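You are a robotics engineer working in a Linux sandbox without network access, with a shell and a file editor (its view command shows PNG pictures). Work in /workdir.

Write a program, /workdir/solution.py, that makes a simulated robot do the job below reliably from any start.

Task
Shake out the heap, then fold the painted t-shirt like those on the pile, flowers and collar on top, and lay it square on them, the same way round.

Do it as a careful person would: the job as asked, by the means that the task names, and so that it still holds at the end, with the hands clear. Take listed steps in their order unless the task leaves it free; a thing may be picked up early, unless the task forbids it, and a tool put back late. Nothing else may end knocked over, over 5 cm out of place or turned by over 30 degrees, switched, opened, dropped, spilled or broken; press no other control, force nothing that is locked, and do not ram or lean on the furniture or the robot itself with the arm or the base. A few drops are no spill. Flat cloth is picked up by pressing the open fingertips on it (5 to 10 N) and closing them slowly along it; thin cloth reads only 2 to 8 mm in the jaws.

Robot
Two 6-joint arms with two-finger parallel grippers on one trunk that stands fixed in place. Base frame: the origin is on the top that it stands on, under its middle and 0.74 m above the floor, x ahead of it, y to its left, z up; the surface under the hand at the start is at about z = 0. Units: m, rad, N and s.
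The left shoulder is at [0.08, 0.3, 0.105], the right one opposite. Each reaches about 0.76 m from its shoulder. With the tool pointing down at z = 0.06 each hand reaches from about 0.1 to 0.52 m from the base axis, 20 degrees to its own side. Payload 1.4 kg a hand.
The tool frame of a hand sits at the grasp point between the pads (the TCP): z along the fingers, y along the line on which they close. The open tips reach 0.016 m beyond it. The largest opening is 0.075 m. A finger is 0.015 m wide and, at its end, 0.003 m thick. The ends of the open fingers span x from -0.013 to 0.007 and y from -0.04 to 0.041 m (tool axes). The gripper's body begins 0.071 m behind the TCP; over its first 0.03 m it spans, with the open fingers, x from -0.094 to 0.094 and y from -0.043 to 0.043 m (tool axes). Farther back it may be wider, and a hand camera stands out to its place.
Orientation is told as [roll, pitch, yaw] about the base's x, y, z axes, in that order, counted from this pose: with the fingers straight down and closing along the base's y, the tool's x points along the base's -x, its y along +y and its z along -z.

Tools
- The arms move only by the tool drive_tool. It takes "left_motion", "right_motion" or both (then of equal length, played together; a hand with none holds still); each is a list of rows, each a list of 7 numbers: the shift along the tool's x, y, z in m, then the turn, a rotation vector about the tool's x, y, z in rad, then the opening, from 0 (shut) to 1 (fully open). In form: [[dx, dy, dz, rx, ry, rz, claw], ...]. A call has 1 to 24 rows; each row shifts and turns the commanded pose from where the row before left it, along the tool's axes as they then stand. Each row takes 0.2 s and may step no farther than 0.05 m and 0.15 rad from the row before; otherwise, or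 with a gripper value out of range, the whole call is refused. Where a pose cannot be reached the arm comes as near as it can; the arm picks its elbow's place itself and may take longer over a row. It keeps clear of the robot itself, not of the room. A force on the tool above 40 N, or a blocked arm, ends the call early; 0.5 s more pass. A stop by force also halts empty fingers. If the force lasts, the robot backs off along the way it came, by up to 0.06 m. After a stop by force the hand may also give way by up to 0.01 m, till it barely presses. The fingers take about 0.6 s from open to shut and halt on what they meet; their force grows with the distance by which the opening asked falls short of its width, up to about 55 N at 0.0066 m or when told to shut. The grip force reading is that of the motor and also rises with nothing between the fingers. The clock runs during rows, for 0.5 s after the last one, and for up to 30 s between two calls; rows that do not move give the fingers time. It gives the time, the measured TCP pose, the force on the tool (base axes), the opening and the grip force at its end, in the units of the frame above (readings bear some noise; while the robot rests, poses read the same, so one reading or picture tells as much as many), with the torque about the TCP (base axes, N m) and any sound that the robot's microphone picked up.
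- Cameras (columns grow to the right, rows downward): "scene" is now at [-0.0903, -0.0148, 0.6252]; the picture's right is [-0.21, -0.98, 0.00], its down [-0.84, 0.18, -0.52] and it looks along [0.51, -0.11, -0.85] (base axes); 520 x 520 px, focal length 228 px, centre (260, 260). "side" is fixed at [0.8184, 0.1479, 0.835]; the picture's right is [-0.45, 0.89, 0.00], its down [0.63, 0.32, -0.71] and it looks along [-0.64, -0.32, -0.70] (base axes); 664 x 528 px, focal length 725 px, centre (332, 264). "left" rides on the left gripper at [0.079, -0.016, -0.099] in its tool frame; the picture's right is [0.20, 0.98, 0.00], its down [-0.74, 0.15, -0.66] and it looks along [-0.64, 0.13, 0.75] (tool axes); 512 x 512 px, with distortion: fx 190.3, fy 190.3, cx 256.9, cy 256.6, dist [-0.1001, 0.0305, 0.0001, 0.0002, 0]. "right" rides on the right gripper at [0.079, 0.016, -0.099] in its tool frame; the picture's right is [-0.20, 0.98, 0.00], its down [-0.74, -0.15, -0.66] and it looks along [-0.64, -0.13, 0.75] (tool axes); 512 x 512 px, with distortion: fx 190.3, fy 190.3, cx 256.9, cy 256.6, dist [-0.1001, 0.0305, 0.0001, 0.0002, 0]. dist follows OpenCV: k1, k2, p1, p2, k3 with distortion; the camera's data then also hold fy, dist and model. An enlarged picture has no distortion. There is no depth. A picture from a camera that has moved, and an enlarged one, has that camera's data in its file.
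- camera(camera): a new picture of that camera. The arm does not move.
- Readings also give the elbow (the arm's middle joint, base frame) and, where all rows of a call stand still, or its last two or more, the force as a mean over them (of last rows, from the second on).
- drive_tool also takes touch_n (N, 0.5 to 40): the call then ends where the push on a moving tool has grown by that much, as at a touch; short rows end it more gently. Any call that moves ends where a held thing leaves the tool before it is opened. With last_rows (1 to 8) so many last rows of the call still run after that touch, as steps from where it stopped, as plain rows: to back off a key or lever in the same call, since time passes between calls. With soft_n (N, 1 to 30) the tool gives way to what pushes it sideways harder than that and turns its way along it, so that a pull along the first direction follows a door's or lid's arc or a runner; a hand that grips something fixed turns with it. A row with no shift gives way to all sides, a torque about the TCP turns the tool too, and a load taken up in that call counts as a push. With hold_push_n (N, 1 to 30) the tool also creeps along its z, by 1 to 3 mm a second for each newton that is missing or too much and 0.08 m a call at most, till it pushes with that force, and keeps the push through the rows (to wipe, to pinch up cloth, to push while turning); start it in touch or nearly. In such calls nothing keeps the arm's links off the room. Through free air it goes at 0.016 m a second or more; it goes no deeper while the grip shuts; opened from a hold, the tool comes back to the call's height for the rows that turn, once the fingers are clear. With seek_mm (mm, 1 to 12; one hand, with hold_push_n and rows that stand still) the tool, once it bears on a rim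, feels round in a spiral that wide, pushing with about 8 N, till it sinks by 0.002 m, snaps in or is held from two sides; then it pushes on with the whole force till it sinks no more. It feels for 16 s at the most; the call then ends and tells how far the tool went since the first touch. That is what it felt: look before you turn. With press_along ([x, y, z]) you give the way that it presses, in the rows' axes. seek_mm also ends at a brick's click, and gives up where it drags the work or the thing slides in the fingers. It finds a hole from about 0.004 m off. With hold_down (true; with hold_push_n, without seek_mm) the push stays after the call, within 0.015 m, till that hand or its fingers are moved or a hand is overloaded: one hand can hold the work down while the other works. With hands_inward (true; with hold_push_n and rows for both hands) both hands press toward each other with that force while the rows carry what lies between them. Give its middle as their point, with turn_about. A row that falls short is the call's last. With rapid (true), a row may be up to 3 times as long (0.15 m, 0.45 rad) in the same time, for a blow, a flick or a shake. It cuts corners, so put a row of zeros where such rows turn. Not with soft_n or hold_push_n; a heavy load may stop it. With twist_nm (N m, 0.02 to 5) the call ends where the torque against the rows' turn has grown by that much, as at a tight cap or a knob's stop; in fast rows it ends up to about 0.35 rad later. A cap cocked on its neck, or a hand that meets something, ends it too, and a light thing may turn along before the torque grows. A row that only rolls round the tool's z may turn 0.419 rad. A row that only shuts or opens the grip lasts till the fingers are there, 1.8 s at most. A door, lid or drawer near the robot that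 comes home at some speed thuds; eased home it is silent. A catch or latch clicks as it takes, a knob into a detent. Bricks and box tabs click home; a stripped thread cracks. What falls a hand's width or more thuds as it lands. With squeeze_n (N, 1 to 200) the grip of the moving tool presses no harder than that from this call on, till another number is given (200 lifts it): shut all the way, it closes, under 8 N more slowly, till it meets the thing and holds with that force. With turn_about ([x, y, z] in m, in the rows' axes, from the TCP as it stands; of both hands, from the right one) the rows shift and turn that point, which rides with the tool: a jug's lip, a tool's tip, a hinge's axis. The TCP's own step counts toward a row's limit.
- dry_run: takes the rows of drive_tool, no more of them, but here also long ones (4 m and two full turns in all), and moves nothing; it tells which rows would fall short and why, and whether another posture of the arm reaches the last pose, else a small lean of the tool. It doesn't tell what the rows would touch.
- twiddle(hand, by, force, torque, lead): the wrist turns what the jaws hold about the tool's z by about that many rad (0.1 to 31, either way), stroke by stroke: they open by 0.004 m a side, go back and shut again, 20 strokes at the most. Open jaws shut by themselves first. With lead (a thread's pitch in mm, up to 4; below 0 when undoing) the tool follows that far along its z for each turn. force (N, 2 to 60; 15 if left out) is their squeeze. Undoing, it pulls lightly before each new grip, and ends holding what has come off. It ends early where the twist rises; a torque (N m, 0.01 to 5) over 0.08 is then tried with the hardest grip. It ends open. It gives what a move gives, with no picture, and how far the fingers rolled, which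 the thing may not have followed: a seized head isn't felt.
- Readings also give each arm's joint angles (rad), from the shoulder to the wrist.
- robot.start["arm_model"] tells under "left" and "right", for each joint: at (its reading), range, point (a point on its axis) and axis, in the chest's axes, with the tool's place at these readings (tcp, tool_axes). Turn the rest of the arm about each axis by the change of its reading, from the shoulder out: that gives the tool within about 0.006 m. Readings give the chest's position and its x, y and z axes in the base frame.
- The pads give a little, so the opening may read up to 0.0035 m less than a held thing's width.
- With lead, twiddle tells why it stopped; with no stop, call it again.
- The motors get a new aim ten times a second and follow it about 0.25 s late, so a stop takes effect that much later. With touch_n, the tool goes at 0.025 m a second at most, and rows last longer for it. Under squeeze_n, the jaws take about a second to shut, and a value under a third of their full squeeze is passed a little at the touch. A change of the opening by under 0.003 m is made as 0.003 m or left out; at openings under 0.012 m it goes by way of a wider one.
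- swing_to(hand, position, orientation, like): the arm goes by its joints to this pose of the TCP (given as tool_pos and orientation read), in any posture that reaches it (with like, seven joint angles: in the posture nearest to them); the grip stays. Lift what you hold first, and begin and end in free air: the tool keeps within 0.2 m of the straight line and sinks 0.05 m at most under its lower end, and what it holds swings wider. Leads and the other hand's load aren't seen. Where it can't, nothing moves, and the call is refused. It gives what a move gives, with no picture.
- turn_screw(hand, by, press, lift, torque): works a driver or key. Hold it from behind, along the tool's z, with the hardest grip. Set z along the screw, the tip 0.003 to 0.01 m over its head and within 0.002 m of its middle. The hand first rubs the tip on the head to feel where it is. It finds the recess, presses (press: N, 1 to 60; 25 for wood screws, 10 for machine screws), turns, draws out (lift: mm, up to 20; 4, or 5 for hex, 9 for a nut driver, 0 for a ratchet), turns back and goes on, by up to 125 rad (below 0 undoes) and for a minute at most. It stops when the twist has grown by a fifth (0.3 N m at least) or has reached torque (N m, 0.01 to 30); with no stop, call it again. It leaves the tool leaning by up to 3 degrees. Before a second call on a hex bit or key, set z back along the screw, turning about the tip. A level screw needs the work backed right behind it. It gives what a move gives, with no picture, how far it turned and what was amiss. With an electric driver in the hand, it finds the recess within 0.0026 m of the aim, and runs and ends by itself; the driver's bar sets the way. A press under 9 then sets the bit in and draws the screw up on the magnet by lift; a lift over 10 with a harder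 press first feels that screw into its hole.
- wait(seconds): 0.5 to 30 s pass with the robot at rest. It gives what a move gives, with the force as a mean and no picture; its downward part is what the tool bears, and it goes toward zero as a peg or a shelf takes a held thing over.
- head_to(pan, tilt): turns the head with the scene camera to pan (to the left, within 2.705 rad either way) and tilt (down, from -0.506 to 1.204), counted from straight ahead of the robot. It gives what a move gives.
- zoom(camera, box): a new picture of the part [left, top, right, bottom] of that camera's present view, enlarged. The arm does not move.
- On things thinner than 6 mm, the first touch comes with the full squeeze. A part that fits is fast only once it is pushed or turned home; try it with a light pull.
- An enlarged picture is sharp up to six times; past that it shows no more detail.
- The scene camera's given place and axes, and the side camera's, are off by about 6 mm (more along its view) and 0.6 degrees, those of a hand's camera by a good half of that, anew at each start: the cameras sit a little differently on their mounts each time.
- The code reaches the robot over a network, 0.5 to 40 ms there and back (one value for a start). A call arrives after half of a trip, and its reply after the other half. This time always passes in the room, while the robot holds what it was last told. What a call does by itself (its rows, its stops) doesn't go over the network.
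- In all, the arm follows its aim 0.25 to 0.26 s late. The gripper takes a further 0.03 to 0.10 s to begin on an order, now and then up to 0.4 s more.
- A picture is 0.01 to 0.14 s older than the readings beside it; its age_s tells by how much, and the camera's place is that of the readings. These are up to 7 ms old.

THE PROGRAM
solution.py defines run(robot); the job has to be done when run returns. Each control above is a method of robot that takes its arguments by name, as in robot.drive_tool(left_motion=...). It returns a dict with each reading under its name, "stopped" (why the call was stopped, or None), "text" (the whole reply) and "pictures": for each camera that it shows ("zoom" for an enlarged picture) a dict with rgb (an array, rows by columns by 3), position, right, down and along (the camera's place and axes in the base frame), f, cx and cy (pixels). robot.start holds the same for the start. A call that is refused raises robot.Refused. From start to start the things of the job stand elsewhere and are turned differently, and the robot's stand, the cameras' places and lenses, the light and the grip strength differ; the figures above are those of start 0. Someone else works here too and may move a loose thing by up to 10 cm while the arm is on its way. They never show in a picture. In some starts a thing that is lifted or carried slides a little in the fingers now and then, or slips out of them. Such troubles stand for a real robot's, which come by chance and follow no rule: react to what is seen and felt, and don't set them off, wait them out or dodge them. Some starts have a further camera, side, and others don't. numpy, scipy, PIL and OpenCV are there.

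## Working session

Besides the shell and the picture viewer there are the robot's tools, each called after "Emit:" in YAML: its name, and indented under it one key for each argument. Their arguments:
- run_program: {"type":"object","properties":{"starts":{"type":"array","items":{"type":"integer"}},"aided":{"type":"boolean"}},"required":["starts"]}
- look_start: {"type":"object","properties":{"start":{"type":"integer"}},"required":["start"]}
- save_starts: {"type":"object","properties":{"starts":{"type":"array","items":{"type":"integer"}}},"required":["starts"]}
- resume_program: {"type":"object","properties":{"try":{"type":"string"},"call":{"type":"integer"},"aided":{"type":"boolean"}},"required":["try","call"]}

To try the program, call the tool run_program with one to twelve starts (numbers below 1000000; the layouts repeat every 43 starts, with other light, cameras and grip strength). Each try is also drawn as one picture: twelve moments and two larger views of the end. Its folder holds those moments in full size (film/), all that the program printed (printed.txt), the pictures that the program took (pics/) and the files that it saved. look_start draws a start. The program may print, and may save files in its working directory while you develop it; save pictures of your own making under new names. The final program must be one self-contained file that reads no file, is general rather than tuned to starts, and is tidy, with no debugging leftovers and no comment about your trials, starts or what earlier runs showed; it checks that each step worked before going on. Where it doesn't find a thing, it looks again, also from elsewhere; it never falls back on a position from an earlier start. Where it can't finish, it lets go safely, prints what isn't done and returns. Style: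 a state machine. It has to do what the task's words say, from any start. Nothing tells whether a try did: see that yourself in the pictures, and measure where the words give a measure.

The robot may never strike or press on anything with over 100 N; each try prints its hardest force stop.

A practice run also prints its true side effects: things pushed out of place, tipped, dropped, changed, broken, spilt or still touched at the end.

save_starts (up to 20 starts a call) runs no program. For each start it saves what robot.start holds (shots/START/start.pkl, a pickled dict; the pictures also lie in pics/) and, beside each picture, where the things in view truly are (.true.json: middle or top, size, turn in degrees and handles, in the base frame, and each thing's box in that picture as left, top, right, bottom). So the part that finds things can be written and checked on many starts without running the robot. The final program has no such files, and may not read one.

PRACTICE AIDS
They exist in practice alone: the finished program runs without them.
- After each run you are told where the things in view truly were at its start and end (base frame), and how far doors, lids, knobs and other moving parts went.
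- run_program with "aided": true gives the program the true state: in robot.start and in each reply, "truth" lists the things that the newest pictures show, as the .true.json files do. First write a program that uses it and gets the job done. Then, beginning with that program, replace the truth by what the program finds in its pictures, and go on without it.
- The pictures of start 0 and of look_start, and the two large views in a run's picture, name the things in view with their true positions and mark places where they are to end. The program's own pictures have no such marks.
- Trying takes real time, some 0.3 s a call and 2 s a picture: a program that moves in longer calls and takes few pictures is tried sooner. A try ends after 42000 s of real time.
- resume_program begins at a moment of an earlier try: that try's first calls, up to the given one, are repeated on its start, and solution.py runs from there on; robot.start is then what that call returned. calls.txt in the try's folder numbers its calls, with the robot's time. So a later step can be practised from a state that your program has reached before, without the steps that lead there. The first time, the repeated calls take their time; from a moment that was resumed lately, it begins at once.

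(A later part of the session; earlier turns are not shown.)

```bash
cd /workdir/dev; cat p2.py
```

```text
# ------------------------------------------------------------------ vision

class Grid:
    """A view from straight above: rows run against x, columns against y."""

    def __init__(self, x_range, y_range, step):
        self.step = step
        self.corner = np.array([x_range[1], y_range[1]])
        rows, cols = np.mgrid[:round((x_range[1] - x_range[0]) / step), :round((y_range[1] - y_range[0]) / step)]
        self.xy = self.corner - step * np.stack([rows, cols], -1)
        self.shape = rows.shape

    def cell(self, xy):
        return (self.corner - np.asarray(xy)[..., :2]) / self.step

    def sample(self, image, xy):
        cell = np.moveaxis(self.cell(xy), -1, 0)
        flat = ndimage.map_coordinates(image.astype(np.float32, copy=False), cell.reshape(2, -1), order=1, mode="nearest")
        return flat.reshape(cell.shape[1:])

    def fill(self, polygon):
        mask = np.zeros(self.shape, np.uint8)
        cv2.fillPoly(mask, [np.round(self.cell(polygon)[:, ::-1] * 16).astype(np.int32)], 1, shift=4)
        return mask > 0

    def depth(self, mask):
        """Signed distance to the mask's rim, positive inside."""
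        inner, outer = (cv2.distanceTransform(m.astype(np.uint8), cv2.DIST_L2, 5) for m in (mask, ~mask))
        return np.where(mask, inner - 0.5, 0.5 - outer).clip(-1e3, 1e3) * np.float32(self.step)

    def outline(self, mask):
        """The largest outer contour, counterclockwise from above."""
        contours = cv2.findContours(mask.astype(np.uint8), cv2.RETR_EXTERNAL, cv2.CHAIN_APPROX_NONE)[0]
        return self.corner - self.step * max(contours, key=cv2.contourArea)[:, 0, ::-1]

    def area(self, mask):
        return mask.sum() * self.step ** 2


def camera_axes(picture):
    return np.array([picture["right"], picture["down"], picture["along"]]).T


def project(picture, points, error=np.zeros(6)):
    """Pixels of points; error is the turn and shift of the camera on its mount, in its own axes."""
    rays = ((points - picture["position"]) @ camera_axes(picture) - error[3:]) @ Rotation.from_rotvec(error[:3]).as_matrix()
    return rays[..., :2] / rays[..., 2:].clip(1e-3) * picture["f"] + [picture["cx"], picture["cy"]]


def top_view(picture, grid, z=0.0, error=np.zeros(6)):
    """The picture laid on a level plane, and where on that plane it shows anything."""
    pixels = project(picture, np.dstack([grid.xy, np.full(grid.shape, z)]), error).astype(np.float32)
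    height, width = picture["rgb"].shape[:2]
    seen = ((pixels > 0) & (pixels < [width - 1, height - 1])).all(-1)
    return cv2.remap(picture["rgb"], pixels, None, cv2.INTER_LINEAR, borderMode=cv2.BORDER_REPLICATE), seen


def hues(rgb, blur=1.0):
    """Blueness and greenness, which shade does not change."""
    red, green, blue = np.moveaxis(np.log(cv2.GaussianBlur(rgb.astype(np.float32), (0, 0), blur) + 8), -1, 0)
    return blue - red, green - (blue + red) / 2


def blobs(mask, least):
    """The connected parts of at least so many cells, the largest first."""
    count, labels, stats, _ = cv2.connectedComponentsWithStats(mask.astype(np.uint8))
    order = 1 + np.argsort(-stats[1:, cv2.CC_STAT_AREA])
    return [labels == i for i in order if stats[i, cv2.CC_STAT_AREA] >= least]


def morph(mask, operation, radius):
    kernel = cv2.getStructuringElement(cv2.MORPH_ELLIPSE, (2 * radius + 1, 2 * radius + 1))
    return cv2.morphologyEx(mask.astype(np.uint8), operation, kernel) > 0


def find_table(picture):
    """The room around the table, and the blueness of the table top in this light."""
    grid = Grid((-0.6, 1.2), (-1.0, 1.0), 0.006)
    rgb, seen = top_view(picture, grid)
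    blue, green = hues(rgb, 1.5)
    x, y = np.moveaxis(grid.xy, -1, 0)
    near = seen & (np.abs(x - 0.08) < 0.1) & (np.abs(y) < 0.18) & (blue < np.median(blue[seen]) + 0.15)
    near &= rgb[..., 1] > 0.7 * np.median(rgb[..., 1][near])
    table_blue = np.median(blue[near])
    blue, green = blue - table_blue, green - np.median(green[near])
    lit = seen & (rgb[..., 1] > 0.6 * np.median(rgb[..., 1][near])) & (blue < 0.12)
    votes = np.where((blue > -0.09) & (green > -0.028), 1.0, -1.0)[lit][::3]
    points = grid.xy[lit][::3]

    def rectangle(angle):
        normals = np.array([heading(angle + k * np.pi / 2) for k in range(4)])
        spans, offsets, steps = points @ normals.T, np.full(4, 0.3), np.arange(0, 1.2, 0.005)
        for k in list(range(4)) * 2:
            within = (np.delete(spans - offsets, k, 1) < 0).all(1)
            gain = np.cumsum(np.histogram(spans[within, k], steps, weights=votes[within])[0])
            offsets[k] = steps[1 + np.argmax(gain)]
        return votes[(spans < offsets).all(1)].sum(), angle, normals, offsets

    rough = max(map(rectangle, np.radians(np.arange(0, 90, 5))), key=lambda r: r[0])[1]
    normals, offsets = max(map(rectangle, rough + np.radians(np.arange(-3, 3.1, 0.5))), key=lambda r: r[0])[2:]
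    beyond = grid.xy @ normals.T - offsets
    walled = np.zeros(4, bool)
    for k in range(4):
        strip = (beyond[..., k] > 0.02) & (beyond[..., k] < 0.1) & (np.delete(beyond, k, -1) < 0).all(-1)
        floor = (blue[strip & seen] < -0.1).sum()
        shown = (strip & seen).sum()
        walled[k] = floor <= 0.15 * shown and (shown > 0.1 * strip.sum() or normals[k, 0] > -0.3)
    return Room(normals, offsets, walled), table_blue


def find_fingertip(picture, tip, pointing):
    """The pixel where the shut fingers end, as a sharp dark wedge near the given point; None if unclear."""
    expected = project(picture, tip)
    way = unit(expected - project(picture, tip - 0.05 * pointing))
    millimetre = np.array([way, across(way)]) * 0.001 * picture["f"] / norm(tip - picture["position"])
    pixels = expected + np.moveaxis(np.mgrid[-50:50:0.5, -50:50:0.5], 0, -1) @ millimetre
    light = np.log(cv2.GaussianBlur(picture["rgb"].max(2).astype(np.float32), (0, 0), 1.5) + 8)
    light = cv2.remap(light, pixels.astype(np.float32), None, cv2.INTER_LINEAR, borderMode=cv2.BORDER_REPLICATE)

    def beside(ahead, aside):
        return light[44 + 2 * ahead:156 + 2 * ahead, 44 + 2 * aside:156 + 2 * aside]

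    inside = np.max([beside(-1, 0), beside(-3, -1), beside(-3, 1), beside(-6, 0), beside(-12, 0), beside(-20, 0)], 0)
    ahead = np.min([beside(2, 0), beside(2, -4), beside(2, 4), beside(6, 0)], 0)
    flanks = np.min([beside(-2, -10), beside(-2, 10), beside(-7, -14), beside(-7, 14)], 0)
    contrast = np.minimum(ahead, flanks + 0.1) - inside
    if contrast.max() < 0.22:
        return None
    row, col = 44 + np.array(np.unravel_index(contrast.argmax(), contrast.shape))
    slope = np.gradient(light[row - 8:row - 3].mean(0))
    edges = col - 24 + np.argmin(slope[col - 24:col]), col + np.argmax(slope[col:col + 24])
    return pixels[row, sum(edges) // 2] if 8 < edges[1] - edges[0] < 30 else None


class Eye:
    """The scene camera, which looks at the table through enlarged pictures."""
    GRID = Grid((-0.16, 0.86), (-0.62, 0.62), 0.002)

    def __init__(self, robot):
        self.robot = robot
        self.error = np.zeros(6)
        self.face()
        self.room, self.table_blue = find_table(self.whole)

    @property
    def place(self):
        return self.whole["position"] + camera_axes(self.whole) @ self.error[3:]

    def face(self, pan=0.0, tilt=0.98):
        self.robot.head_to(pan=float(pan), tilt=tilt)
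        self.whole = self.robot.camera(camera="scene")["pictures"]["scene"]

    def close_up(self, points):
        """An enlarged picture that holds all the points."""
        pixels = project(self.whole, np.asarray(points), self.error)
        size = np.array(self.whole["rgb"].shape[1::-1])
        half = np.minimum(np.ptp(pixels, axis=0).max() / 2 + 2, size / 2)
        middle = np.clip((pixels.min(0) + pixels.max(0)) / 2, half, size - half)
        box = [float(v) for v in (*(middle - half), *(middle + half))]
        return self.robot.zoom(camera="scene", box=box)["pictures"]["zoom"]

    def uncovered(self, points, balls, radii):
        """By what angle points stand clear of the balls in the picture."""
        rays, rims = points - self.whole["position"], balls - self.whole["position"]
        cosines = (rays / norm(rays)[..., None]) @ (rims / norm(rims)[:, None]).T
        return (np.arccos(cosines.clip(-1, 1)) - radii / norm(rims)).min(-1)

    def view(self, middle=(0.33, 0.0), radius=0.5):
        ring = [at(np.asarray(middle) + radius * heading(a), 0) for a in np.arange(12) * np.pi / 6]
        return View(self, self.close_up(ring))

    def sees_flowers(self, points):
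        """Whether there is yellow paint about the points."""
        picture = self.close_up(points)
        columns, rows = project(picture, points, self.error).T
        blue, green = (ndimage.map_coordinates(hue, [rows, columns], order=1) for hue in hues(picture["rgb"]))
        blue -= self.table_blue
        return np.mean((blue < -0.25) & (green > 0.08)) > 0.01 and np.mean(blue > 0.47) > 0.3

    def onto_table(self, points):
        """Where raised points seem to lie on the table."""
        return (self.place + (points - self.place) * self.place[2] / (self.place[2] - points[..., 2:]))[..., :2]

    def at_height(self, xy, z):
        """Where things at a height are that seem to lie on the table at xy."""
        return self.place[:2] + (xy - self.place[:2]) * (1 - z / self.place[2])


class View:
    """One picture laid on the table, split into cloth and painted flowers."""

    def __init__(self, eye, picture):
        self.grid, self.picture = eye.GRID, picture
        self.rgb, self.seen = top_view(picture, self.grid, 0.0, eye.error)
        blue, green = hues(self.rgb, 0.7)
        blue -= eye.table_blue
        cloth = morph(self.seen & (blue > 0.47), cv2.MORPH_OPEN, 1)
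        self.yellow = self.seen & (blue < -0.25) & (green > 0.08) & morph(cloth, cv2.MORPH_DILATE, 6)
        self.cloth = ndimage.binary_fill_holes(morph(cloth | self.yellow, cv2.MORPH_CLOSE, 2))


class Pile:
    """The folded shirts: a box whose own y axis points to the collar."""
    HEIGHT = 0.042

    def __init__(self, eye, view):
        self.eye = eye
        fits = []
        for part in blobs(view.cloth, 5000):
            flowers = eye.at_height(view.grid.xy[part & view.yellow], self.HEIGHT)
            if len(flowers) > 100:
                fits.append((*self.fit(view.grid, part), flowers))
        if not fits or min(fit[0] for fit in fits) > 0.007:
            raise Setback("the pile is not to be seen")
        _, (x, y, angle, width, length), flowers = min(fits, key=lambda fit: fit[0])
        if width > length:
            angle, width, length = angle + np.pi / 2, length, width
        self.middle, self.size = np.array([x, y]), np.array([width + 0.005, length + 0.016])
        self.angle = angle + np.pi * ((flowers.mean(0) - self.middle) @ across(heading(angle)) > 0)
        self.flowers, self.covered = (flowers[::len(flowers) // 80] - self.middle) @ self.axes, False

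    @property
    def axes(self):
        return turn(2, self.angle)[:2, :2]

    def shadow(self, x, y, angle, width, length, heights=(0.022, 0.032)):
        """Where the box's eight corners seem to lie on the table."""
        corners = np.array([[1, 1], [-1, 1], [-1, -1], [1, -1]]) * [width / 2, length / 2] @ turn(2, angle)[:2, :2].T + [x, y]
        return np.vstack([self.eye.onto_table(at(corners, z)) for z in heights])

    def fit(self, grid, part):
        rim = grid.outline(part)[::3]
        (x, y), (width, length), degrees = cv2.minAreaRect(self.eye.at_height(rim, self.HEIGHT / 2).astype(np.float32))

        def misfit(box):
            ways = np.array([heading(box[2] + k * np.pi / 2) for k in range(4)])
            return (rim @ ways.T - (self.shadow(*box) @ ways.T).max(0)).max(1)

        box = least_squares(misfit, [x, y, np.radians(degrees), width, length], loss="cauchy", f_scale=0.002, max_nfev=25).x
        return np.abs(misfit(box)).mean(), box

    def follow(self, view):
        """Find the pile again by its flowers, in case it has been moved, and note whether they are covered."""
        yellow = cv2.GaussianBlur(view.yellow.astype(np.float32), (0, 0), 1.0)

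        def shown(poses):
            flowers = poses[:, None, :2] + spun(self.flowers, poses[:, 2:])
            return view.grid.sample(yellow, self.eye.onto_table(at(flowers, self.HEIGHT))).mean(1)

        pose = np.r_[self.middle, self.angle]
        searches = [np.mgrid[-0.009:0.01:0.0015, -0.009:0.01:0.0015, -0.1:0.11:0.025]]
        if shown(pose[None])[0] < 0.55 and view.cloth[self.mask(view.grid, -0.015)].mean() < 0.98:
            searches.insert(0, np.mgrid[-0.128:0.13:0.008, -0.128:0.13:0.008, -0.6:0.61:0.15])
        for steps in searches:
            poses = pose + steps.reshape(3, -1).T
            shares = shown(poses)
            pose = poses[shares.argmax()]
        if shares.max() > 0.6:
            self.middle, self.angle = pose[:2], pose[2]
        self.covered = shares.max() < 0.3

    def mask(self, grid, margin=0.007):
        points = self.shadow(*self.middle, self.angle, *(self.size + 2 * margin), (0.0, 0.036))
        return grid.fill(cv2.convexHull(points.astype(np.float32))[:, 0])

    def points(self):
        """Points all over the top of the pile with one more shirt on it."""
        return at(self.middle + np.mgrid[-0.6:0.61:0.1, -0.6:0.61:0.1].reshape(2, -1).T * self.size @ self.axes.T, 0.05)

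    def distance(self, xy):
        """How far points lie from the pile; below zero on it."""
        return (np.abs((np.asarray(xy)[..., :2] - self.middle) @ self.axes) - self.size / 2).max(-1)

    def clearance(self, points):
        """How far points are from the pile with one more shirt on it."""
        return np.hypot(self.distance(points).clip(0), (points[..., 2] - self.HEIGHT - 0.025).clip(0))


class Gauge:
    """Measures cloth on the pile by matching pictures from three places of the head; the bare pile sets their errors."""
    GRID = Grid((-0.18, 0.18), (-0.18, 0.18), 0.00125)

    def __init__(self, eye, pile):
        self.eye, self.pile = eye, pile
        self.pan = bearing(pile.middle - [-0.16, 0.0])
        pictures, cells, _ = self.pictures()
        top = (np.abs(self.GRID.xy) < [0.075, 0.095]).all(-1)
        self.errors = [eye.error]
        for picture in pictures[1:]:
            def misfit(turns, blur):
                error = eye.error + np.r_[0.01 * (turns - 1), 0, 0, 0]
                return self.texture(self.light(picture, cells, error) - self.light(pictures[0], cells, eye.error), blur)[top]

            turns = np.ones(3)
            for blur in (8, 4, 2):
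                turns = least_squares(misfit, turns, diff_step=0.03, max_nfev=8, args=(blur,)).x
            self.errors.append(eye.error + np.r_[0.01 * (turns - 1), 0, 0, 0])

    def pictures(self):
        """The three pictures, the grid's cells on top of the pile, and where the first picture is taken from."""
        pile, pictures, places = self.pile, [], []
        for pan, tilt in ((0.0, 0.25), (-0.8, 0.9), (0.8, 0.9)):
            self.eye.face(self.pan + pan, tilt)
            pictures.append(self.eye.close_up(at(pile.middle + 0.19 * heading(np.arange(8) * np.pi / 4), pile.HEIGHT)))
            places.append(self.eye.place)
        self.eye.face()
        return pictures, at(pile.middle + self.GRID.xy @ pile.axes.T, pile.HEIGHT), places[0]

    @staticmethod
    def colours(picture, points, error):
        return cv2.remap(picture["rgb"], project(picture, points, error).astype(np.float32), None, cv2.INTER_LINEAR, borderMode=cv2.BORDER_REPLICATE)

    def light(self, *view):
        return np.log(self.colours(*view).sum(2, dtype=np.float32) + 24)

    @staticmethod
    def texture(light, blur):
        return cv2.GaussianBlur(light, (0, 0), blur) - cv2.GaussianBlur(light, (0, 0), 4 * blur)

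    def measure(self):
        """Points of the cloth on the pile or sticking out from it, in the pile's frame, and which of them are yellow.

        The far flank cannot be seen, and is taken to fill half of the space hidden behind the top.
        """
        pictures, cells, place = self.pictures()

        def raised(z):
            return place + (cells - place) * (place[2] - z) / (place[2] - self.pile.HEIGHT)

        heights, matches = np.arange(0, 0.125, 0.0025), []
        for z in heights:
            textures = [self.texture(self.light(picture, raised(z), error), 0.8) for picture, error in zip(pictures, self.errors)]
            a, b, c = (each / np.sqrt(cv2.GaussianBlur(each ** 2, (0, 0), 2) + 1e-5) for each in textures)
            matches.append(cv2.GaussianBlur(a * b + b * c + c * a, (0, 0), 3))
        points = raised(ndimage.median_filter(heights[np.argmax(matches, 0)], 5)[..., None])
        blue, green = hues(self.colours(pictures[0], cells, self.errors[0]), 0.7)
        blue -= self.eye.table_blue
        cloth = ndimage.binary_fill_holes(morph(blue > 0.47, cv2.MORPH_OPEN, 1))
        cloth &= (points[..., 2] > self.pile.HEIGHT + 0.005) | (self.pile.distance(points) > 0.012)
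        sunk = [raised(points[..., 2:] - share * (points[..., 2:] - self.pile.HEIGHT).clip(0))[cloth] for share in (0, 0.15, 0.3, 0.45)]
        points, yellow = np.vstack(sunk), ((blue < -0.25) & (green > 0.08))[cloth]
        return at((points[:, :2] - self.pile.middle) @ self.pile.axes, points[:, 2]), np.pad(yellow, (0, 3 * len(yellow)))


class Verdict:
    """The cloth on the pile as the gauge has measured it: what keeps it from being neat, and where it can be taken."""
    GRID = Grid((-0.25, 0.25), (-0.25, 0.25), 0.0025)
    SIDES = heading(np.arange(4) * np.pi / 2)

    def __init__(self, pile, points, yellow):
        grid = self.GRID
        cells = tuple(np.round(grid.cell(points)).astype(int).clip(0, grid.shape[0] - 1).T)
        mask = np.zeros(grid.shape, bool)
        mask[cells] = True
        parts = blobs(morph(morph(mask, cv2.MORPH_CLOSE, 2), cv2.MORPH_OPEN, 3), 1200)
        if not parts:
            raise Setback("the shirt is not on the pile")
        self.pile, self.rim, own = pile, grid.outline(parts[0]), parts[0][cells]
        self.points, flowers = points[own], points[own & yellow, :2]
        reaches = self.rim @ self.SIDES.T
        outer = (reaches - np.percentile(reaches, 90, axis=0)).argmax(1)
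        edges = np.array([np.median(reaches[outer == k, k]) for k in range(4)])
        self.offsets = edges - np.tile(pile.size, 2) / 2
        self.bulges = reaches.max(0) - edges
        self.fill = grid.area(parts[0]) / np.prod(edges[:2] + edges[2:])
        self.top = np.percentile(self.points[:, 2], 98)
        self.flowers = np.abs(flowers.mean(0) - pile.flowers.mean(0)).max() if len(flowers) > 300 else np.inf
        self.measures = {"its edges are not on those of the pile": np.abs(self.offsets).max() / 0.02,
                         "it is not of the pile's size": np.abs(self.offsets[:2] + self.offsets[2:]).max() / 0.022,
                         "a part of it sticks out": self.bulges.max() / 0.016,
                         "it is not square": (1 - self.fill) / 0.1,
                         "it is not smooth": (self.top - pile.HEIGHT) / 0.055,
                         "its flowers do not show as on the pile": self.flowers / 0.04}

    def flaws(self):
        return [flaw for flaw, measure in self.measures.items() if not measure <= 1]

    def holds(self):
        """Points on the cloth near its corners, with the way inward at each."""
        middle, pile = self.points[:, :2].mean(0), self.pile
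        for way in heading(np.pi / 4 + np.arange(8) * np.pi / 4):
            tip = self.rim[(self.rim @ way).argmax()]
            inward = unit(middle - tip)
            point = tip + 0.035 * inward
            xy = pile.middle + pile.axes @ point
            if not -0.015 < pile.distance(xy) < 0.025:
                yield at(xy, (pile.HEIGHT + 0.004) * (pile.distance(xy) < 0)), pile.axes @ inward


class Lie:
    """How the shirt lies: its flat pattern, placed on the table and folded over along one line at most.

    The pattern's x runs across the shirt and its y from the hem up to the collar.
    """
    SPOTS = {"nape": (0.0, -0.015), "neck": (0.054, 0.0), "shoulder": (0.145, -0.032), "cuff": (0.25, -0.1),
             "undercuff": (0.2, -0.185), "armpit": (0.16, -0.165), "hem": (0.16, -0.43)}
    INWARD = {"shoulder": (-0.44, -0.9), "cuff": (-0.96, -0.27), "hem": (-0.71, 0.71)}
    OUTLINE = np.array([*SPOTS.values(), *[(-x, y) for x, y in SPOTS.values()][:0:-1]])
    GRID = Grid((-0.5, 0.5), (-0.7, 0.3), 0.004)
    DEPTH = GRID.depth(GRID.fill(OUTLINE)) - 0.002
    RIM = GRID.outline(DEPTH > 0)[::6]

    def __init__(self, sight):
        grid, rim, corners = sight.grid, sight.rim, sight.corners
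        self.rim = sight.edge[np.linspace(0, len(sight.edge) - 1, 90).astype(int)]
        self.grid, self.depth = grid, grid.depth(sight.mask | sight.hidden)
        hull = cv2.approxPolyDP(cv2.convexHull(rim.astype(np.float32)), 0.008, True)[:, 0]
        edges = np.roll(hull, -1, 0) - hull
        lines = [(bearing(-across(e)), (rim @ unit(-across(e))).max() - 0.004) for e in edges[np.argsort(-norm(edges))[:4]]]
        guesses = []
        for point, inward, _ in corners[:6]:
            for i in (3, 4, 6, -3, -4, -6):
                before, tip, after = self.OUTLINE[[i - 1, i, i + 1]]
                angle = bearing(inward) - bearing(unit(before - tip) + unit(after - tip))
                guesses += [(*(point - spun(tip, angle)), angle, *line) for line in [(0.0, 2.0), *lines]]
        fits = np.array(guesses or [(*rim[0], 0.0, 0.0, 2.0)])
        for count in (len(fits), len(fits), 60, 60, 20, 20, 20, 8, 8, 8, 8, 8):
            gaps = self.gaps(fits[:count, None] + 0.003 * np.eye(6, 5, -1))
            slopes = (gaps[:, 1:] - gaps[:, :1]) / 0.003
            weighted = slopes / (1 + (gaps[:, :1] / (0.03 if count > 20 else 0.008)) ** 2)
            fits = fits[:count] - np.linalg.solve(weighted @ slopes.swapaxes(1, 2) + np.diag([0.3, 0.3, 0.02, 0.02, 0.3]),
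                                                  weighted @ gaps[:, 0, :, None])[..., 0]
            misfits = np.abs(self.gaps(fits)).clip(0, 0.04).mean(-1)
            fits = fits[np.argsort(misfits)]
        self.fit, self.misfit = fits[0], misfits.min()

    @staticmethod
    def beyond(fit, xy):
        """How far points of the table lie beyond the fold, and their mirror images."""
        normal = heading(fit[..., 3:4])
        over = (xy * normal).sum(-1) - fit[..., 4:5]
        return over, xy - 2 * over[..., None] * normal

    @classmethod
    def placed(cls, fit, points):
        """Where points of the pattern lie on the table."""
        xy = spun(points, fit[..., 2:3]) + fit[..., None, :2]
        over, mirrored = cls.beyond(fit, xy)
        return np.where(over[..., None] > 0, mirrored, xy)

    @classmethod
    def within(cls, fit, xy):
        """How deep points of the table lie in the unfolded pattern."""
        return cls.GRID.sample(cls.DEPTH, spun(xy - fit[..., None, :2], -fit[..., 2:3]))

    def gaps(self, fit):
        """How far the seen outline is from the model's, and the model's rim outside the seen cloth."""
        over, mirrored = self.beyond(fit, self.rim)
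        inside = np.minimum(np.maximum(self.within(fit, self.rim), self.within(fit, mirrored)), -over)
        return np.concatenate([inside, self.grid.sample(self.depth, self.placed(fit, self.RIM)).clip(None, 0)], -1)

    def unfolded(self, point):
        return spun(point, self.fit[2]) + self.fit[:2]

    def turned_over(self, point):
        return self.beyond(self.fit, self.unfolded(point)[None])[0][0] > 0

    def lies_free(self, point):
        """Whether a point of the pattern has no other layer over or under it."""
        over, mirrored = self.beyond(self.fit, self.unfolded(point)[None])
        return abs(over[0]) < 0.05 or self.within(self.fit, mirrored)[0] < -0.012

    def side_fold(self):
        """The side (1 or -1) that is folded over about as far as on the pile, or None."""
        normal = heading(self.fit[3] - self.fit[2])
        offset = self.fit[4] - heading(self.fit[3]) @ self.fit[:2]
        if abs(normal[0]) < 0.9:
            return None
        places = (offset - normal[1] * np.array([0.0, -0.43])) / normal[0]
        return np.sign(places[0]) if np.abs(np.abs(places) - 0.092).max() < 0.03 else None
```

```bash
cd /workdir/dev; cat p4.py
```

```text
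# ---------------------------------------------------------- handling cloth

Grip = namedtuple("Grip", "point axes")


class Sight:
    """The shirt in one view: its cells, its outline, the part of that which is clear of hidden places, and its tips."""

    def __init__(self, view, mask, hidden):
        self.view, self.grid, self.mask, self.hidden = view, view.grid, mask, hidden
        self.middle = self.grid.xy[mask].mean(0)
        self.rim = self.grid.outline(mask)
        self.edge = self.rim[self.grid.sample(self.grid.depth(hidden), self.rim) < -0.005]
        disc = np.mgrid[-1:1.01:0.2, -1:1.01:0.2].reshape(2, -1).T
        disc = disc[norm(disc) < 1.01] * 0.04
        covered = self.grid.sample(mask, self.rim[:, None] + disc)
        share = ndimage.uniform_filter1d(covered.mean(1), 5, mode="wrap")
        peaks = np.flatnonzero((share == ndimage.minimum_filter1d(share, 25, mode="wrap")) & (share < 0.43))
        self.corners = []
        for i in peaks[np.argsort(share[peaks])]:
            if all(norm(self.rim[i] - corner[0]) > 0.015 for corner in self.corners):
                self.corners.append((self.rim[i], unit(covered[i] @ disc), share[i]))


class Box:
    """The rectangle round a folded shirt: its frame, whose y points to the collar, its half sizes, and how well the shirt keeps to it."""

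    def __init__(self, rim, collar):
        angle, low, high = self.bounds(rim, collar)
        self.frame, self.collar = Site(spun((low + high) / 2, angle), angle), across(heading(angle))
        self.width, self.length = (high - low) / 2
        self.fill = cv2.contourArea(rim.astype(np.float32)) / np.prod(high - low)
        self.bulge = np.abs(spun(rim - self.frame.origin, -angle)[:, 0]).max() - self.width

    @staticmethod
    def bounds(rim, collar):
        angle = bearing(collar) - np.pi / 2
        for _ in range(3):
            x, y = spun(rim, -angle).T
            levels = np.linspace(*np.percentile(y, [25, 80]), 12)
            middles = [(near.min() + near.max()) / 2 for near in (x[np.abs(y - level) < 0.006] for level in levels)]
            angle -= np.arctan(np.polyfit(levels, middles, 1)[0])
        return angle, *np.percentile(spun(rim, -angle), [4, 96], axis=0)

    def fits(self, shortest, longest):
        return 0.165 < 2 * self.width < 0.215 and shortest < 2 * self.length < longest and self.fill > 0.85 and self.bulge < 0.02


class Packet(Box):
    """The rectangle round the shirt once it is folded in half, set by its fold, since the collar's end may lie loose."""

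    @staticmethod
    def bounds(rim, collar):
        angle = bearing(collar) - np.pi / 2
        for reach in (0.05, 0.03, 0.02):
            x, y = spun(rim, -angle).T
            left, right = np.percentile(x[y < y.min() + 0.09], [12, 88])
            central = np.abs(x - (left + right) / 2) < 0.06
            fold = central & (y < np.percentile(y[central], 15) + reach)
            turned, angle = angle, angle + np.arctan(np.polyfit(x[fold], y[fold], 1)[0])
        return turned, np.array([left, np.median(y[fold])]), np.array([right, np.percentile(y, 96)])


class Site:
    """A place and direction on the table at which a move, told in its own frame, is made."""

    def __init__(self, origin, angle):
        self.origin, self.angle = origin, np.asarray(angle)

    def __call__(self, points):
        points = np.asarray(points, float)
        if self.angle.ndim:
            points = points[..., None, :]
        return at(self.origin + spun(points[..., :2], self.angle), points[..., 2])

    def ways(self, ways):
        return {hand: self(way) for hand, way in ways.items()}


class Haul:
    """Ways for both hands to draw the folded shirt by its fold over the table and up onto the pile.

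    A pose is the shirt's middle and its angle; side tells which side of it the left hand holds.
    """
    CORNERS = np.array([(x, y, 0) for x in (-0.09, 0.09) for y in (-0.115, 0.0, 0.105)])
    CLIMB = np.array([(0.28, 0.03), (0.26, 0.08), (0.21, 0.12), (0.13, 0.12), (0.032, 0.12), (0.011, 0.093), (0.0, 0.065)])
    STOPS = np.mgrid[0.15:0.66:0.035, -0.5:0.4:0.035, -np.pi:3.1:np.pi / 12].reshape(3, -1).T
    REGRIP = 4.0

    def __init__(self, bench):
        self.bench, pile = bench, bench.pile
        ahead = self.CLIMB[:, :1]
        slants = np.linspace(-0.8, 0.8, 17)
        middles = Site(pile.middle, pile.angle)(np.stack(np.broadcast_arrays(slants * (ahead - 0.05).clip(0), ahead, 0), -1))
        climbs = at(middles[..., :2], pile.angle)
        costs = np.minimum(*[self.strain(climbs[0], side) for side in (1, -1)]) + self.cramped(climbs[0]) + 3 * slants ** 2
        self.climb = climbs[:, costs.argmin()]

    @staticmethod
    def unwound(poses, side):
        """The poses with the angles that they are reached at without crossing the arms."""
        return at(poses, side * np.pi / 2 + wrap(poses[..., 2] - side * np.pi / 2))

    @staticmethod
    def tips(hand, points):
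        """Where fingertips must be to hold cloth at points: far out they point outward, and there their reach ends."""
        outward = points[..., :2] - BASE[hand]
        short = np.interp(norm(outward), [0.5, 0.72, 0.795, 0.995], [0.0, 0.018, 0.018, 0.218])
        return points - at(outward * (short / norm(outward))[..., None], 0)

    def strain(self, poses, side, z=0.04):
        """How hard it is for the arms to hold the shirt in poses."""
        site = Site(poses[:, :2], poses[:, 2])
        points = {hand: site([0.07 * side * SIDE[hand], -0.1, z]) for hand in HANDS}
        line = self.unwound(poses, side)[:, 2] - side * np.pi / 2
        crossed = sum((SIDE[hand] * (bearing(point[:, :2] - BASE[hand]) - line) - 1.35).clip(0) for hand, point in points.items())
        return 8 * crossed ** 2 + sum(self.bench.reach.cost(hand, self.tips(hand, point)) for hand, point in points.items())

    def cramped(self, poses):
        return self.bench.unfit(Site(poses[:, :2], poses[:, 2])(self.CORNERS)).sum(0)

    def costs(self, starts, ends, side):
        """How bad it is to go straight between poses; the shirt follows best forward, less well sideways and not backward."""
        poses = np.linspace(*np.broadcast_arrays(self.unwound(starts, side), self.unwound(ends, side)), 6)
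        steps = np.diff(poses, axis=0)
        aside, back = np.moveaxis(spun(steps[..., :2], -poses[1:, :, 2] + steps[..., 2] / 2), -1, 0)
        sliding = 2 * np.abs(aside - 0.06 * steps[..., 2]) + 0.5 * np.abs(back) + 30 * back.clip(0) + 0.6 * np.abs(steps[..., 2])
        later = poses[1:].reshape(-1, 3)
        return sliding.sum(0) + 0.5 * (self.strain(later, side) + self.cramped(later)).reshape(5, -1).max(0)

    def onward(self, poses, side):
        """How bad it is to go straight from poses to the pile and up on it."""
        return self.costs(poses, self.climb[0], side) + 0.5 * self.strain(self.climb[3:], side, 0.12).max()

    def trouble(self, poses):
        return np.minimum(self.onward(poses, 1), self.onward(poses, -1)).clip(None, 2 * self.REGRIP)

    def routes(self, pose):
        """Routes from a pose, the best first: the side, the poses, their heights and whether they end on the pile."""
        firsts = {side: self.costs(pose, self.STOPS, side) for side in (1, -1)}
        seconds = {side: self.onward(self.STOPS, side) for side in (1, -1)}
        regrip = {side: self.REGRIP + self.strain(self.STOPS, side, 0.0) for side in (1, -1)}
        options = [(side, side == then, firsts[side] + seconds[then] + (side != then) * regrip[then]) for side in (1, -1) for then in (1, -1)]
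        for _ in range(5):
            side, onto, costs = min(options, key=lambda option: option[2].min())
            stop = self.STOPS[costs.argmin()]
            print('  route', side, onto, stop, round(costs.min(), 1))
            costs += 2 * (norm((self.STOPS - stop) * [1, 1, 0.15]) < 0.08) + 0.7
            marks = self.unwound(np.array([pose, stop, self.climb[0]][:2 + onto]), side)
            poses = np.vstack([np.linspace(here, there, 2 + int(norm((there - here) * [1, 1, 0.2]) / 0.11))[1:] for here, there in zip(marks, marks[1:])])
            climb = self.unwound(self.climb, side)[1:][:99 * onto]
            yield side, np.vstack([marks[0], poses, climb]), np.r_[np.full(1 + len(poses), 0.025), self.CLIMB[1:1 + len(climb), 1]], onto


class Bench:
    """The robot at its table: what it sees, and the moves that it makes with cloth."""
    # The way of a fold: its share and height as parts of the whole shift, then a stroke onward and a rise in metres.
    ARCH = np.array([(0, 0, 0, 0), (0.1, 0.16, 0, 0), (0.3, 0.33, 0, 0), (0.5, 0.32, 0, 0), (0.7, 0.18, 0, 0), (0.87, 0.06, 0, 0),
                     (1, 0, 0, 0), (1, 0, 0.02, 0.004), (1, 0, 0.04, 0.05)])

    def __init__(self, robot):
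        self.eye = Eye(robot)
        self.room, self.grid = self.eye.room, self.eye.GRID
        self.arms = Arms(robot, self.eye)
        self.reach = Reach(self.room)
        self.pile = self.gauge = None
        self.holding = set()

    def look(self):
        view = self.eye.view()
        self.pile.follow(view)
        table = self.room.inside(self.grid.xy) > -0.15
        hidden = self.pile.mask(self.grid)
        parts = blobs(morph(view.cloth & table & ~hidden, cv2.MORPH_OPEN, 2), 1500)
        if not parts:
            raise Setback("the shirt is not to be seen")
        return Sight(view, parts[0], hidden)

    def grips(self, *choices, slack=1.1):
        """Poses to pinch in and their cost, the best first; a choice gives each hand a point and a way of closing."""
        found = []
        for spots in choices:
            options = {hand: (self.arms.aim(hand)[0][None], self.arms.aim(hand)[1][None], np.zeros(1), np.ones(1)) for hand in HANDS}
            for hand, (point, closing) in spots.items():
                axes, costs = self.arms.pinch_options(hand, point, closing, slack)
                costs += 100 * (self.room.inside(point) < 0.02) + 100 * (self.pile.distance(point) < 0.025 and point[2] < self.pile.HEIGHT)
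                options[hand] = np.array([point, point + 0.04 * UP]), axes, costs, axes[:, :2, 1] @ closing > 0
            left, right = options["left"], options["right"]
            gaps = apart((left[0][:, None, None], left[1][:, None]), (right[0][:, None, None], right[1])).min(0)
            costs = left[2][:, None] + right[2] + 1200 * (0.026 - gaps).clip(0) + 12 * (0.05 - gaps).clip(0)
            flips = 2 * left[3][:, None] + right[3]
            for flip in np.unique(flips):
                best = np.unravel_index(np.where(flips == flip, costs, np.inf).argmin(), costs.shape)
                found.append(({hand: Grip(spots[hand][0], options[hand][1][i]) for hand, i in zip(HANDS, best) if hand in spots}, costs[best]))
        return sorted(found, key=lambda each: each[1])

    @staticmethod
    def either_way(*spots):
        return [dict(zip(HANDS, order)) for order in (spots, spots[::-1])]

    def best_course(self, choices, course):
        """Of the ways to pinch, the one that best allows the course to follow; gives it, and the goals of that course."""
        plans = []
        for grips, cost in choices:
            if cost < min(choices[0][1] + 5, 14):
                goals, more = self.arms.attitudes(*course(grips))
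                lifted = leg(**{hand: (grip.point + 0.025 * UP, grip.axes, None) for hand, grip in grips.items()})
                fault = self.arms.plan([lifted, *through(goals)], 1)[2]
                plans += [(cost + 0.25 * more + 300 * fault, grips, goals)] * int(fault < 0.014)
                print('  course', round(cost, 1), round(more, 1), round(fault, 3), [attitude(h, *grips[h][:2]).round(1).tolist() for h in HANDS])
        if not plans:
            raise Setback("the hands have no room for the next move")
        return min(plans, key=lambda plan: plan[0])[1:]

    def rough_costs(self, spots, slack):
        """Roughly what it costs to pinch with both hands, for many pairs of points and ways of closing."""
        (left, costs), (right, more) = (self.arms.pinch_options(hand, *spots[hand], slack, True) for hand in HANDS)
        gaps = apart((spots["left"][0][:, None, None], left[:, :, None]), (spots["right"][0][:, None, None], right[:, None]))
        return (costs[:, :, None] + more[:, None] + 600 * (0.03 - gaps).clip(0)).min((1, 2))

    def pinch(self, grips, force=7.0):
        """Press the open fingertips on the cloth, close them slowly along it and lift a little."""
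        arms = self.arms
        arms.travel(**{hand: (point + 0.055 * UP, axes, 0.04) for hand, (point, axes) in grips.items()})
        aims = {hand: (point + at(point - arms.pose(hand)[0], 0), axes) for hand, (point, axes) in grips.items()}

        def above(height):
            return {hand: (point + height * UP, axes, None) for hand, (point, axes) in aims.items()}

        def pressed(share, jaw=None):
            return {hand: (*arms.pressing(hand, *aim, share * force), jaw) for hand, aim in aims.items()}

        self.holding |= set(grips)
        arms.press(leg(0.02, **above(0.006)), leg(rows=3, **pressed(0.9)))
        try:
            arms.press(leg(rows=7, **pressed(1.15, 0.0)), leg(rows=2, **pressed(1.0)))
        except Setback:
            arms.press(leg(rows=3, **pressed(1.0, 0.0)))
        arms.press(leg(0.02, **above(0.025)))
        self.check_hold()

    def check_hold(self):
        if any(self.arms.width(hand) < 0.001 for hand in self.holding):
            raise Setback("a hand holds no cloth")

    def release(self, *hands, rise=0.06):
        """Let go, and draw the fingers back and up."""
        def each(back, slant=0, jaw=None):
            aims = {hand: self.arms.aim(hand) for hand in hands}
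            return {hand: (point + 0.003 * UP + back * unit(0.6 * UP - slant * axes[:, 2]), None, jaw) for hand, (point, axes) in aims.items()}

        self.arms.move_best([leg(rows=4, **each(0, jaw=0.03)), leg(0.03, **each(share * rise, slant))]
                            for share, slant in ((1, 1), (1, 0), (0.5, 1), (0.5, 0), (0, 0)))
        self.holding -= set(hands)

    def unfit(self, xy):
        """How bad a place on the table is for cloth to lie."""
        xy = xy[..., :2]
        feet = np.minimum(np.minimum(norm(xy - BASE["left"]), norm(xy - BASE["right"])), norm(xy)) - 0.06
        walls = self.room.from_walls(xy)
        room = np.array([self.pile.distance(xy) - 0.01, feet, self.room.inside(xy), walls - 0.03, xy[..., 0] - 0.04])
        return (30 * (-room).clip(0) + 2 * (0.04 - room).clip(0, 0.04)).sum(0)

    def sites(self, ways, cloth, angles, later, trouble):
        """Sites at which the hands can follow their ways, the cloth finds room and later points are in reach."""
        x, y, angle = (a.ravel() for a in np.meshgrid(np.arange(0.12, 0.56, 0.015), np.arange(-0.33, 0.34, 0.015), angles))
        origin, costs = np.c_[x, y], 0.5 * np.hypot(x - 0.3, y)

        def reaching(site, points):
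            return sum(np.min([self.reach.cost(hand, site(each)) for hand in HANDS if key != OTHER[hand]], 0).max(0)
                       for key, each in points.items())

        def cramped(site):
            spots = [site(point) for each in later.values() for point in each]
            return sum(150 * (0.04 - np.minimum(self.pile.distance(spot), self.room.inside(spot) + 0.01)).clip(0) for spot in spots)

        def crowded(site):
            points = {hand: site(ways[hand]) if hand in ways else self.arms.aim(hand)[0] for hand in HANDS}
            return 50 * crowding(*[(point, self.holding_axes(hand, point)) for hand, point in points.items()]).max(0)

        for term, keep in ((lambda site: reaching(site, {hand: way[[0, -1]] for hand, way in ways.items()}), 12000),
                           (lambda site: reaching(site, ways) + 2.5 * reaching(site, later) + cramped(site) + self.unfit(site(cloth)).sum(0), 1200),
                           (trouble, 400), (crowded, 400)):
            costs = costs + term(Site(origin, angle))
            best = np.argsort(costs)[:keep]
            origin, angle, costs = origin[best], angle[best], costs[best]
        penalties = np.zeros(len(costs))
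        for _ in range(10):
            best = (costs + penalties).argmin()
            yield Site(origin[best], angle[best]), costs[best]
            penalties += 0.5 * (norm(origin - origin[best]) + 0.2 * np.abs(angle - angle[best]) < 0.035)

    def site(self, ways, cloth, angles, later, trouble=lambda site: 0):
        """The best of the sites whose ways the arms can really take, and its cost."""
        tried = []
        for site, cost in self.sites(ways, np.array(cloth), np.radians(angles), later, trouble):
            extra = 200 * self.arms.plan(self.along(site.ways(ways)), 1)[2]
            tried.append((site, cost + extra))
            if extra < 0.3:
                break
        return min(tried, key=lambda each: each[1])

    @staticmethod
    def holding_axes(hand, point):
        """Axes for hanging cloth, the fingers pointing the more outward the higher and farther they are."""
        tilt = np.minimum(2.4 * point[..., 2] + 3 * (norm(point[..., :2] - BASE[hand]) - 0.48).clip(0), 1.3)
        return tool_axes(hand, point, tilt[..., None] * [1, 0, 0])

    def along(self, ways, step=0.06):
        """Legs that take held cloth through each hand's points."""
        return [leg(step, **{hand: (point, self.holding_axes(hand, point), None) for hand, point in zip(ways, points)})
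                for points in zip(*ways.values())]

    def hoist(self, ways):
        """Lift held cloth to the first points of the ways, straight or else by going up them backward."""
        heres = {hand: self.arms.aim(hand)[0] for hand in ways}
        last = len(next(iter(ways.values()))) - 1
        routes = []
        for join in dict.fromkeys((last // 2, 1, 0, last)):
            for rise in (0.12, 0.04):
                first = {hand: (at(here + 0.15 * (ways[hand][join] - here), here[2] + rise), None, None) for hand, here in heres.items()}
                routes.append([leg(0.07, **first), *self.along({hand: way[join::-1] for hand, way in ways.items()}, 0.07)])
        self.arms.move_best(routes)
        self.check_hold()

    def shake(self, way, times):
        """Jerk the hanging cloth to and fro along a way."""
        aims = {hand: self.arms.aim(hand) for hand in self.holding}
        back, rest = ({hand: (*each, None) for hand, each in goals.items()} for goals in (aims, dict.fromkeys(aims, (None, None))))
        jerks = [{hand: (point + size * unit(way - drop * UP), axes, None) for hand, (point, axes) in aims.items()}
                 for size, drop in ((0.1, 0.2), (0.07, 0.5), (0.05, 1.0))]
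        self.arms.move_best(through([jerk, back, rest], 0.14) * times for jerk in jerks)
        self.check_hold()

    def onto(self, poses, ways):
        """The ways, with a start put before them on which the hands swing round from their poses and rise where there is room."""
        left, right = (np.array([poses[hand][0], ways[hand][0]]) for hand in HANDS)
        angles = wrap(bearing(left - right) - np.pi / 2) + np.pi / 2
        shares, options = np.array([0.0, 0.25, 0.6]), []
        angle, span = (np.interp(shares, [0, 1], ends) for ends in (angles, norm(left - right)))
        for power, early, out in np.mgrid[0.8:2.1:0.6, 0:0.31:0.3, 0:0.11:0.05].reshape(3, -1).T:
            middle = (left + right)[0] / 2 + np.outer(shares + early * (shares > 0), np.diff(left + right, axis=0) / 2) + np.outer(shares > 0, [out, 0, 0])
            start = {hand: at(middle[:, :2] + SIDE[hand] * span[:, None] / 2 * heading(angle), np.interp(shares ** power, [0, 1], ends[:, 2]))
                     for hand, ends in zip(HANDS, (left, right))}
            options.append((sum(self.reach.cost(hand, start[hand][1:] + nudge).sum() for hand in HANDS for nudge in ([0, 0, 0], [-0.03, 0, 0.02]))
                            + 0.1 * power + 0.2 * early + out, start))
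        start = min(options, key=lambda option: option[0])[1]
        return {hand: np.vstack([start[hand], ways[hand]]) for hand in HANDS}

    def slung(self, poses, holds, ways):
        """The course from poses onto two ways and along them, with the cloth between the hands untwisted.

        A hold is the axes in which a hand has pinched, with the direction in which the cloth runs from there to the other hand.
        """
        ways = self.onto(poses, ways)
        edges = ways["left"] - ways["right"]
        edges /= norm(edges)[:, None]
        wishes = {}
        for hand, (axes, run) in holds.items():
            fingers = Rotation.from_rotvec(-np.minimum(2.4 * ways[hand][:, 2:], 1.2) * edges).apply(-UP)
            held, hung = (np.stack([edge, down, np.cross(edge, down)], -1) for edge, down in ((at(run, 0), -UP), (-SIDE[hand] * edges, fingers)))
            wishes[hand] = np.concatenate([poses[hand][1][None], (hung @ held.T @ axes)[1:]])
        return ways, wishes

    @staticmethod
    def widened(goals, by):
        """The goals with the hands farther apart."""
        return [{hand: (point + by / 2 * unit(point - each[OTHER[hand]][0]), *rest) for hand, (point, *rest) in each.items()} for each in goals]

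    def tauten(self, goal, most, step):
        """Draw the hands apart from a goal till the cloth between them is taut; gives how much farther than the goal's that is."""
        span, extra = norm(goal["left"][0] - goal["right"][0]), 0.0
        while True:
            self.arms.move(*through(self.widened([goal], extra), 0.05))
            self.check_hold()
            held_back = span + extra - norm(self.arms.pose("left")[0] - self.arms.pose("right")[0])
            if held_back > 0.014 or span + extra >= most:
                return extra - 2 * max(held_back - 0.018, 0)
            extra = min(extra + step, most - span + 1e-6)

    @staticmethod
    def anchor(grip, way):
        """The point by which a grip holds the cloth that lies a certain way from it, once the fingers have gathered the rest."""
        return grip.point + at(way * (0.02 * abs(grip.axes[:2, 1] @ way) + 0.007 * abs(across(grip.axes[:2, 1]) @ way)), 0)

    def fold(self, choices, target):
        """Pinch the cloth, carry the held points over and gently down to their targets, and stroke them open in letting go."""
        shares, heights, strokes, rises = self.ARCH.T[..., None]
        onward = unit(sum(target(grip.point) - grip.point for grip in choices[0][0].values())[:2])
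        leaning = Rotation.from_rotvec(0.8 * shares * at(across(onward), 0)).as_matrix()

        def course(grips):
            shifts = {hand: target(self.anchor(grip, onward)) - grip.point for hand, grip in grips.items()}
            return ({hand: grips[hand].point + shares * shift + strokes * at(onward, 0) + (0.02 + heights * norm(shift) + rises) * UP
                     for hand, shift in shifts.items()}, {hand: leaning @ grip.axes for hand, grip in grips.items()})

        grips, goals = self.best_course(choices, course)
        self.pinch(grips)
        self.arms.move(*through(goals[:-3]))
        self.arms.move_true(through(goals[-3:-2]))
        self.check_hold()
        self.arms.move_true([leg(rows=3, **{hand: (point, axes, 0.03) for hand, (point, axes, _) in goals[-3].items()}), *through(goals[-2:], 0.02)])
        self.holding = set()

    def put_down(self):
        """Lower whatever the hands hold toward the middle of the table and let it go."""
        arms = self.arms
        heres = {hand: arms.aim(hand)[0] for hand in self.holding}
        try:
            if any(here[2] > 0.12 and arms.width(hand) > 0.001 for hand, here in heres.items()):
                spots = {hand: np.array([0.28, 0.12 * SIDE[hand] * (len(heres) - 1), 0.1]) for hand in heres}
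                arms.move_best([self.along({hand: [at(here + share * (spots[hand] - here), 0.1), spots[hand]]
                                            for hand, here in heres.items()}) for share in (0.9, 0.5, 0.0)])
        finally:
            if heres:
                self.release(*heres, rise=0.04)
```

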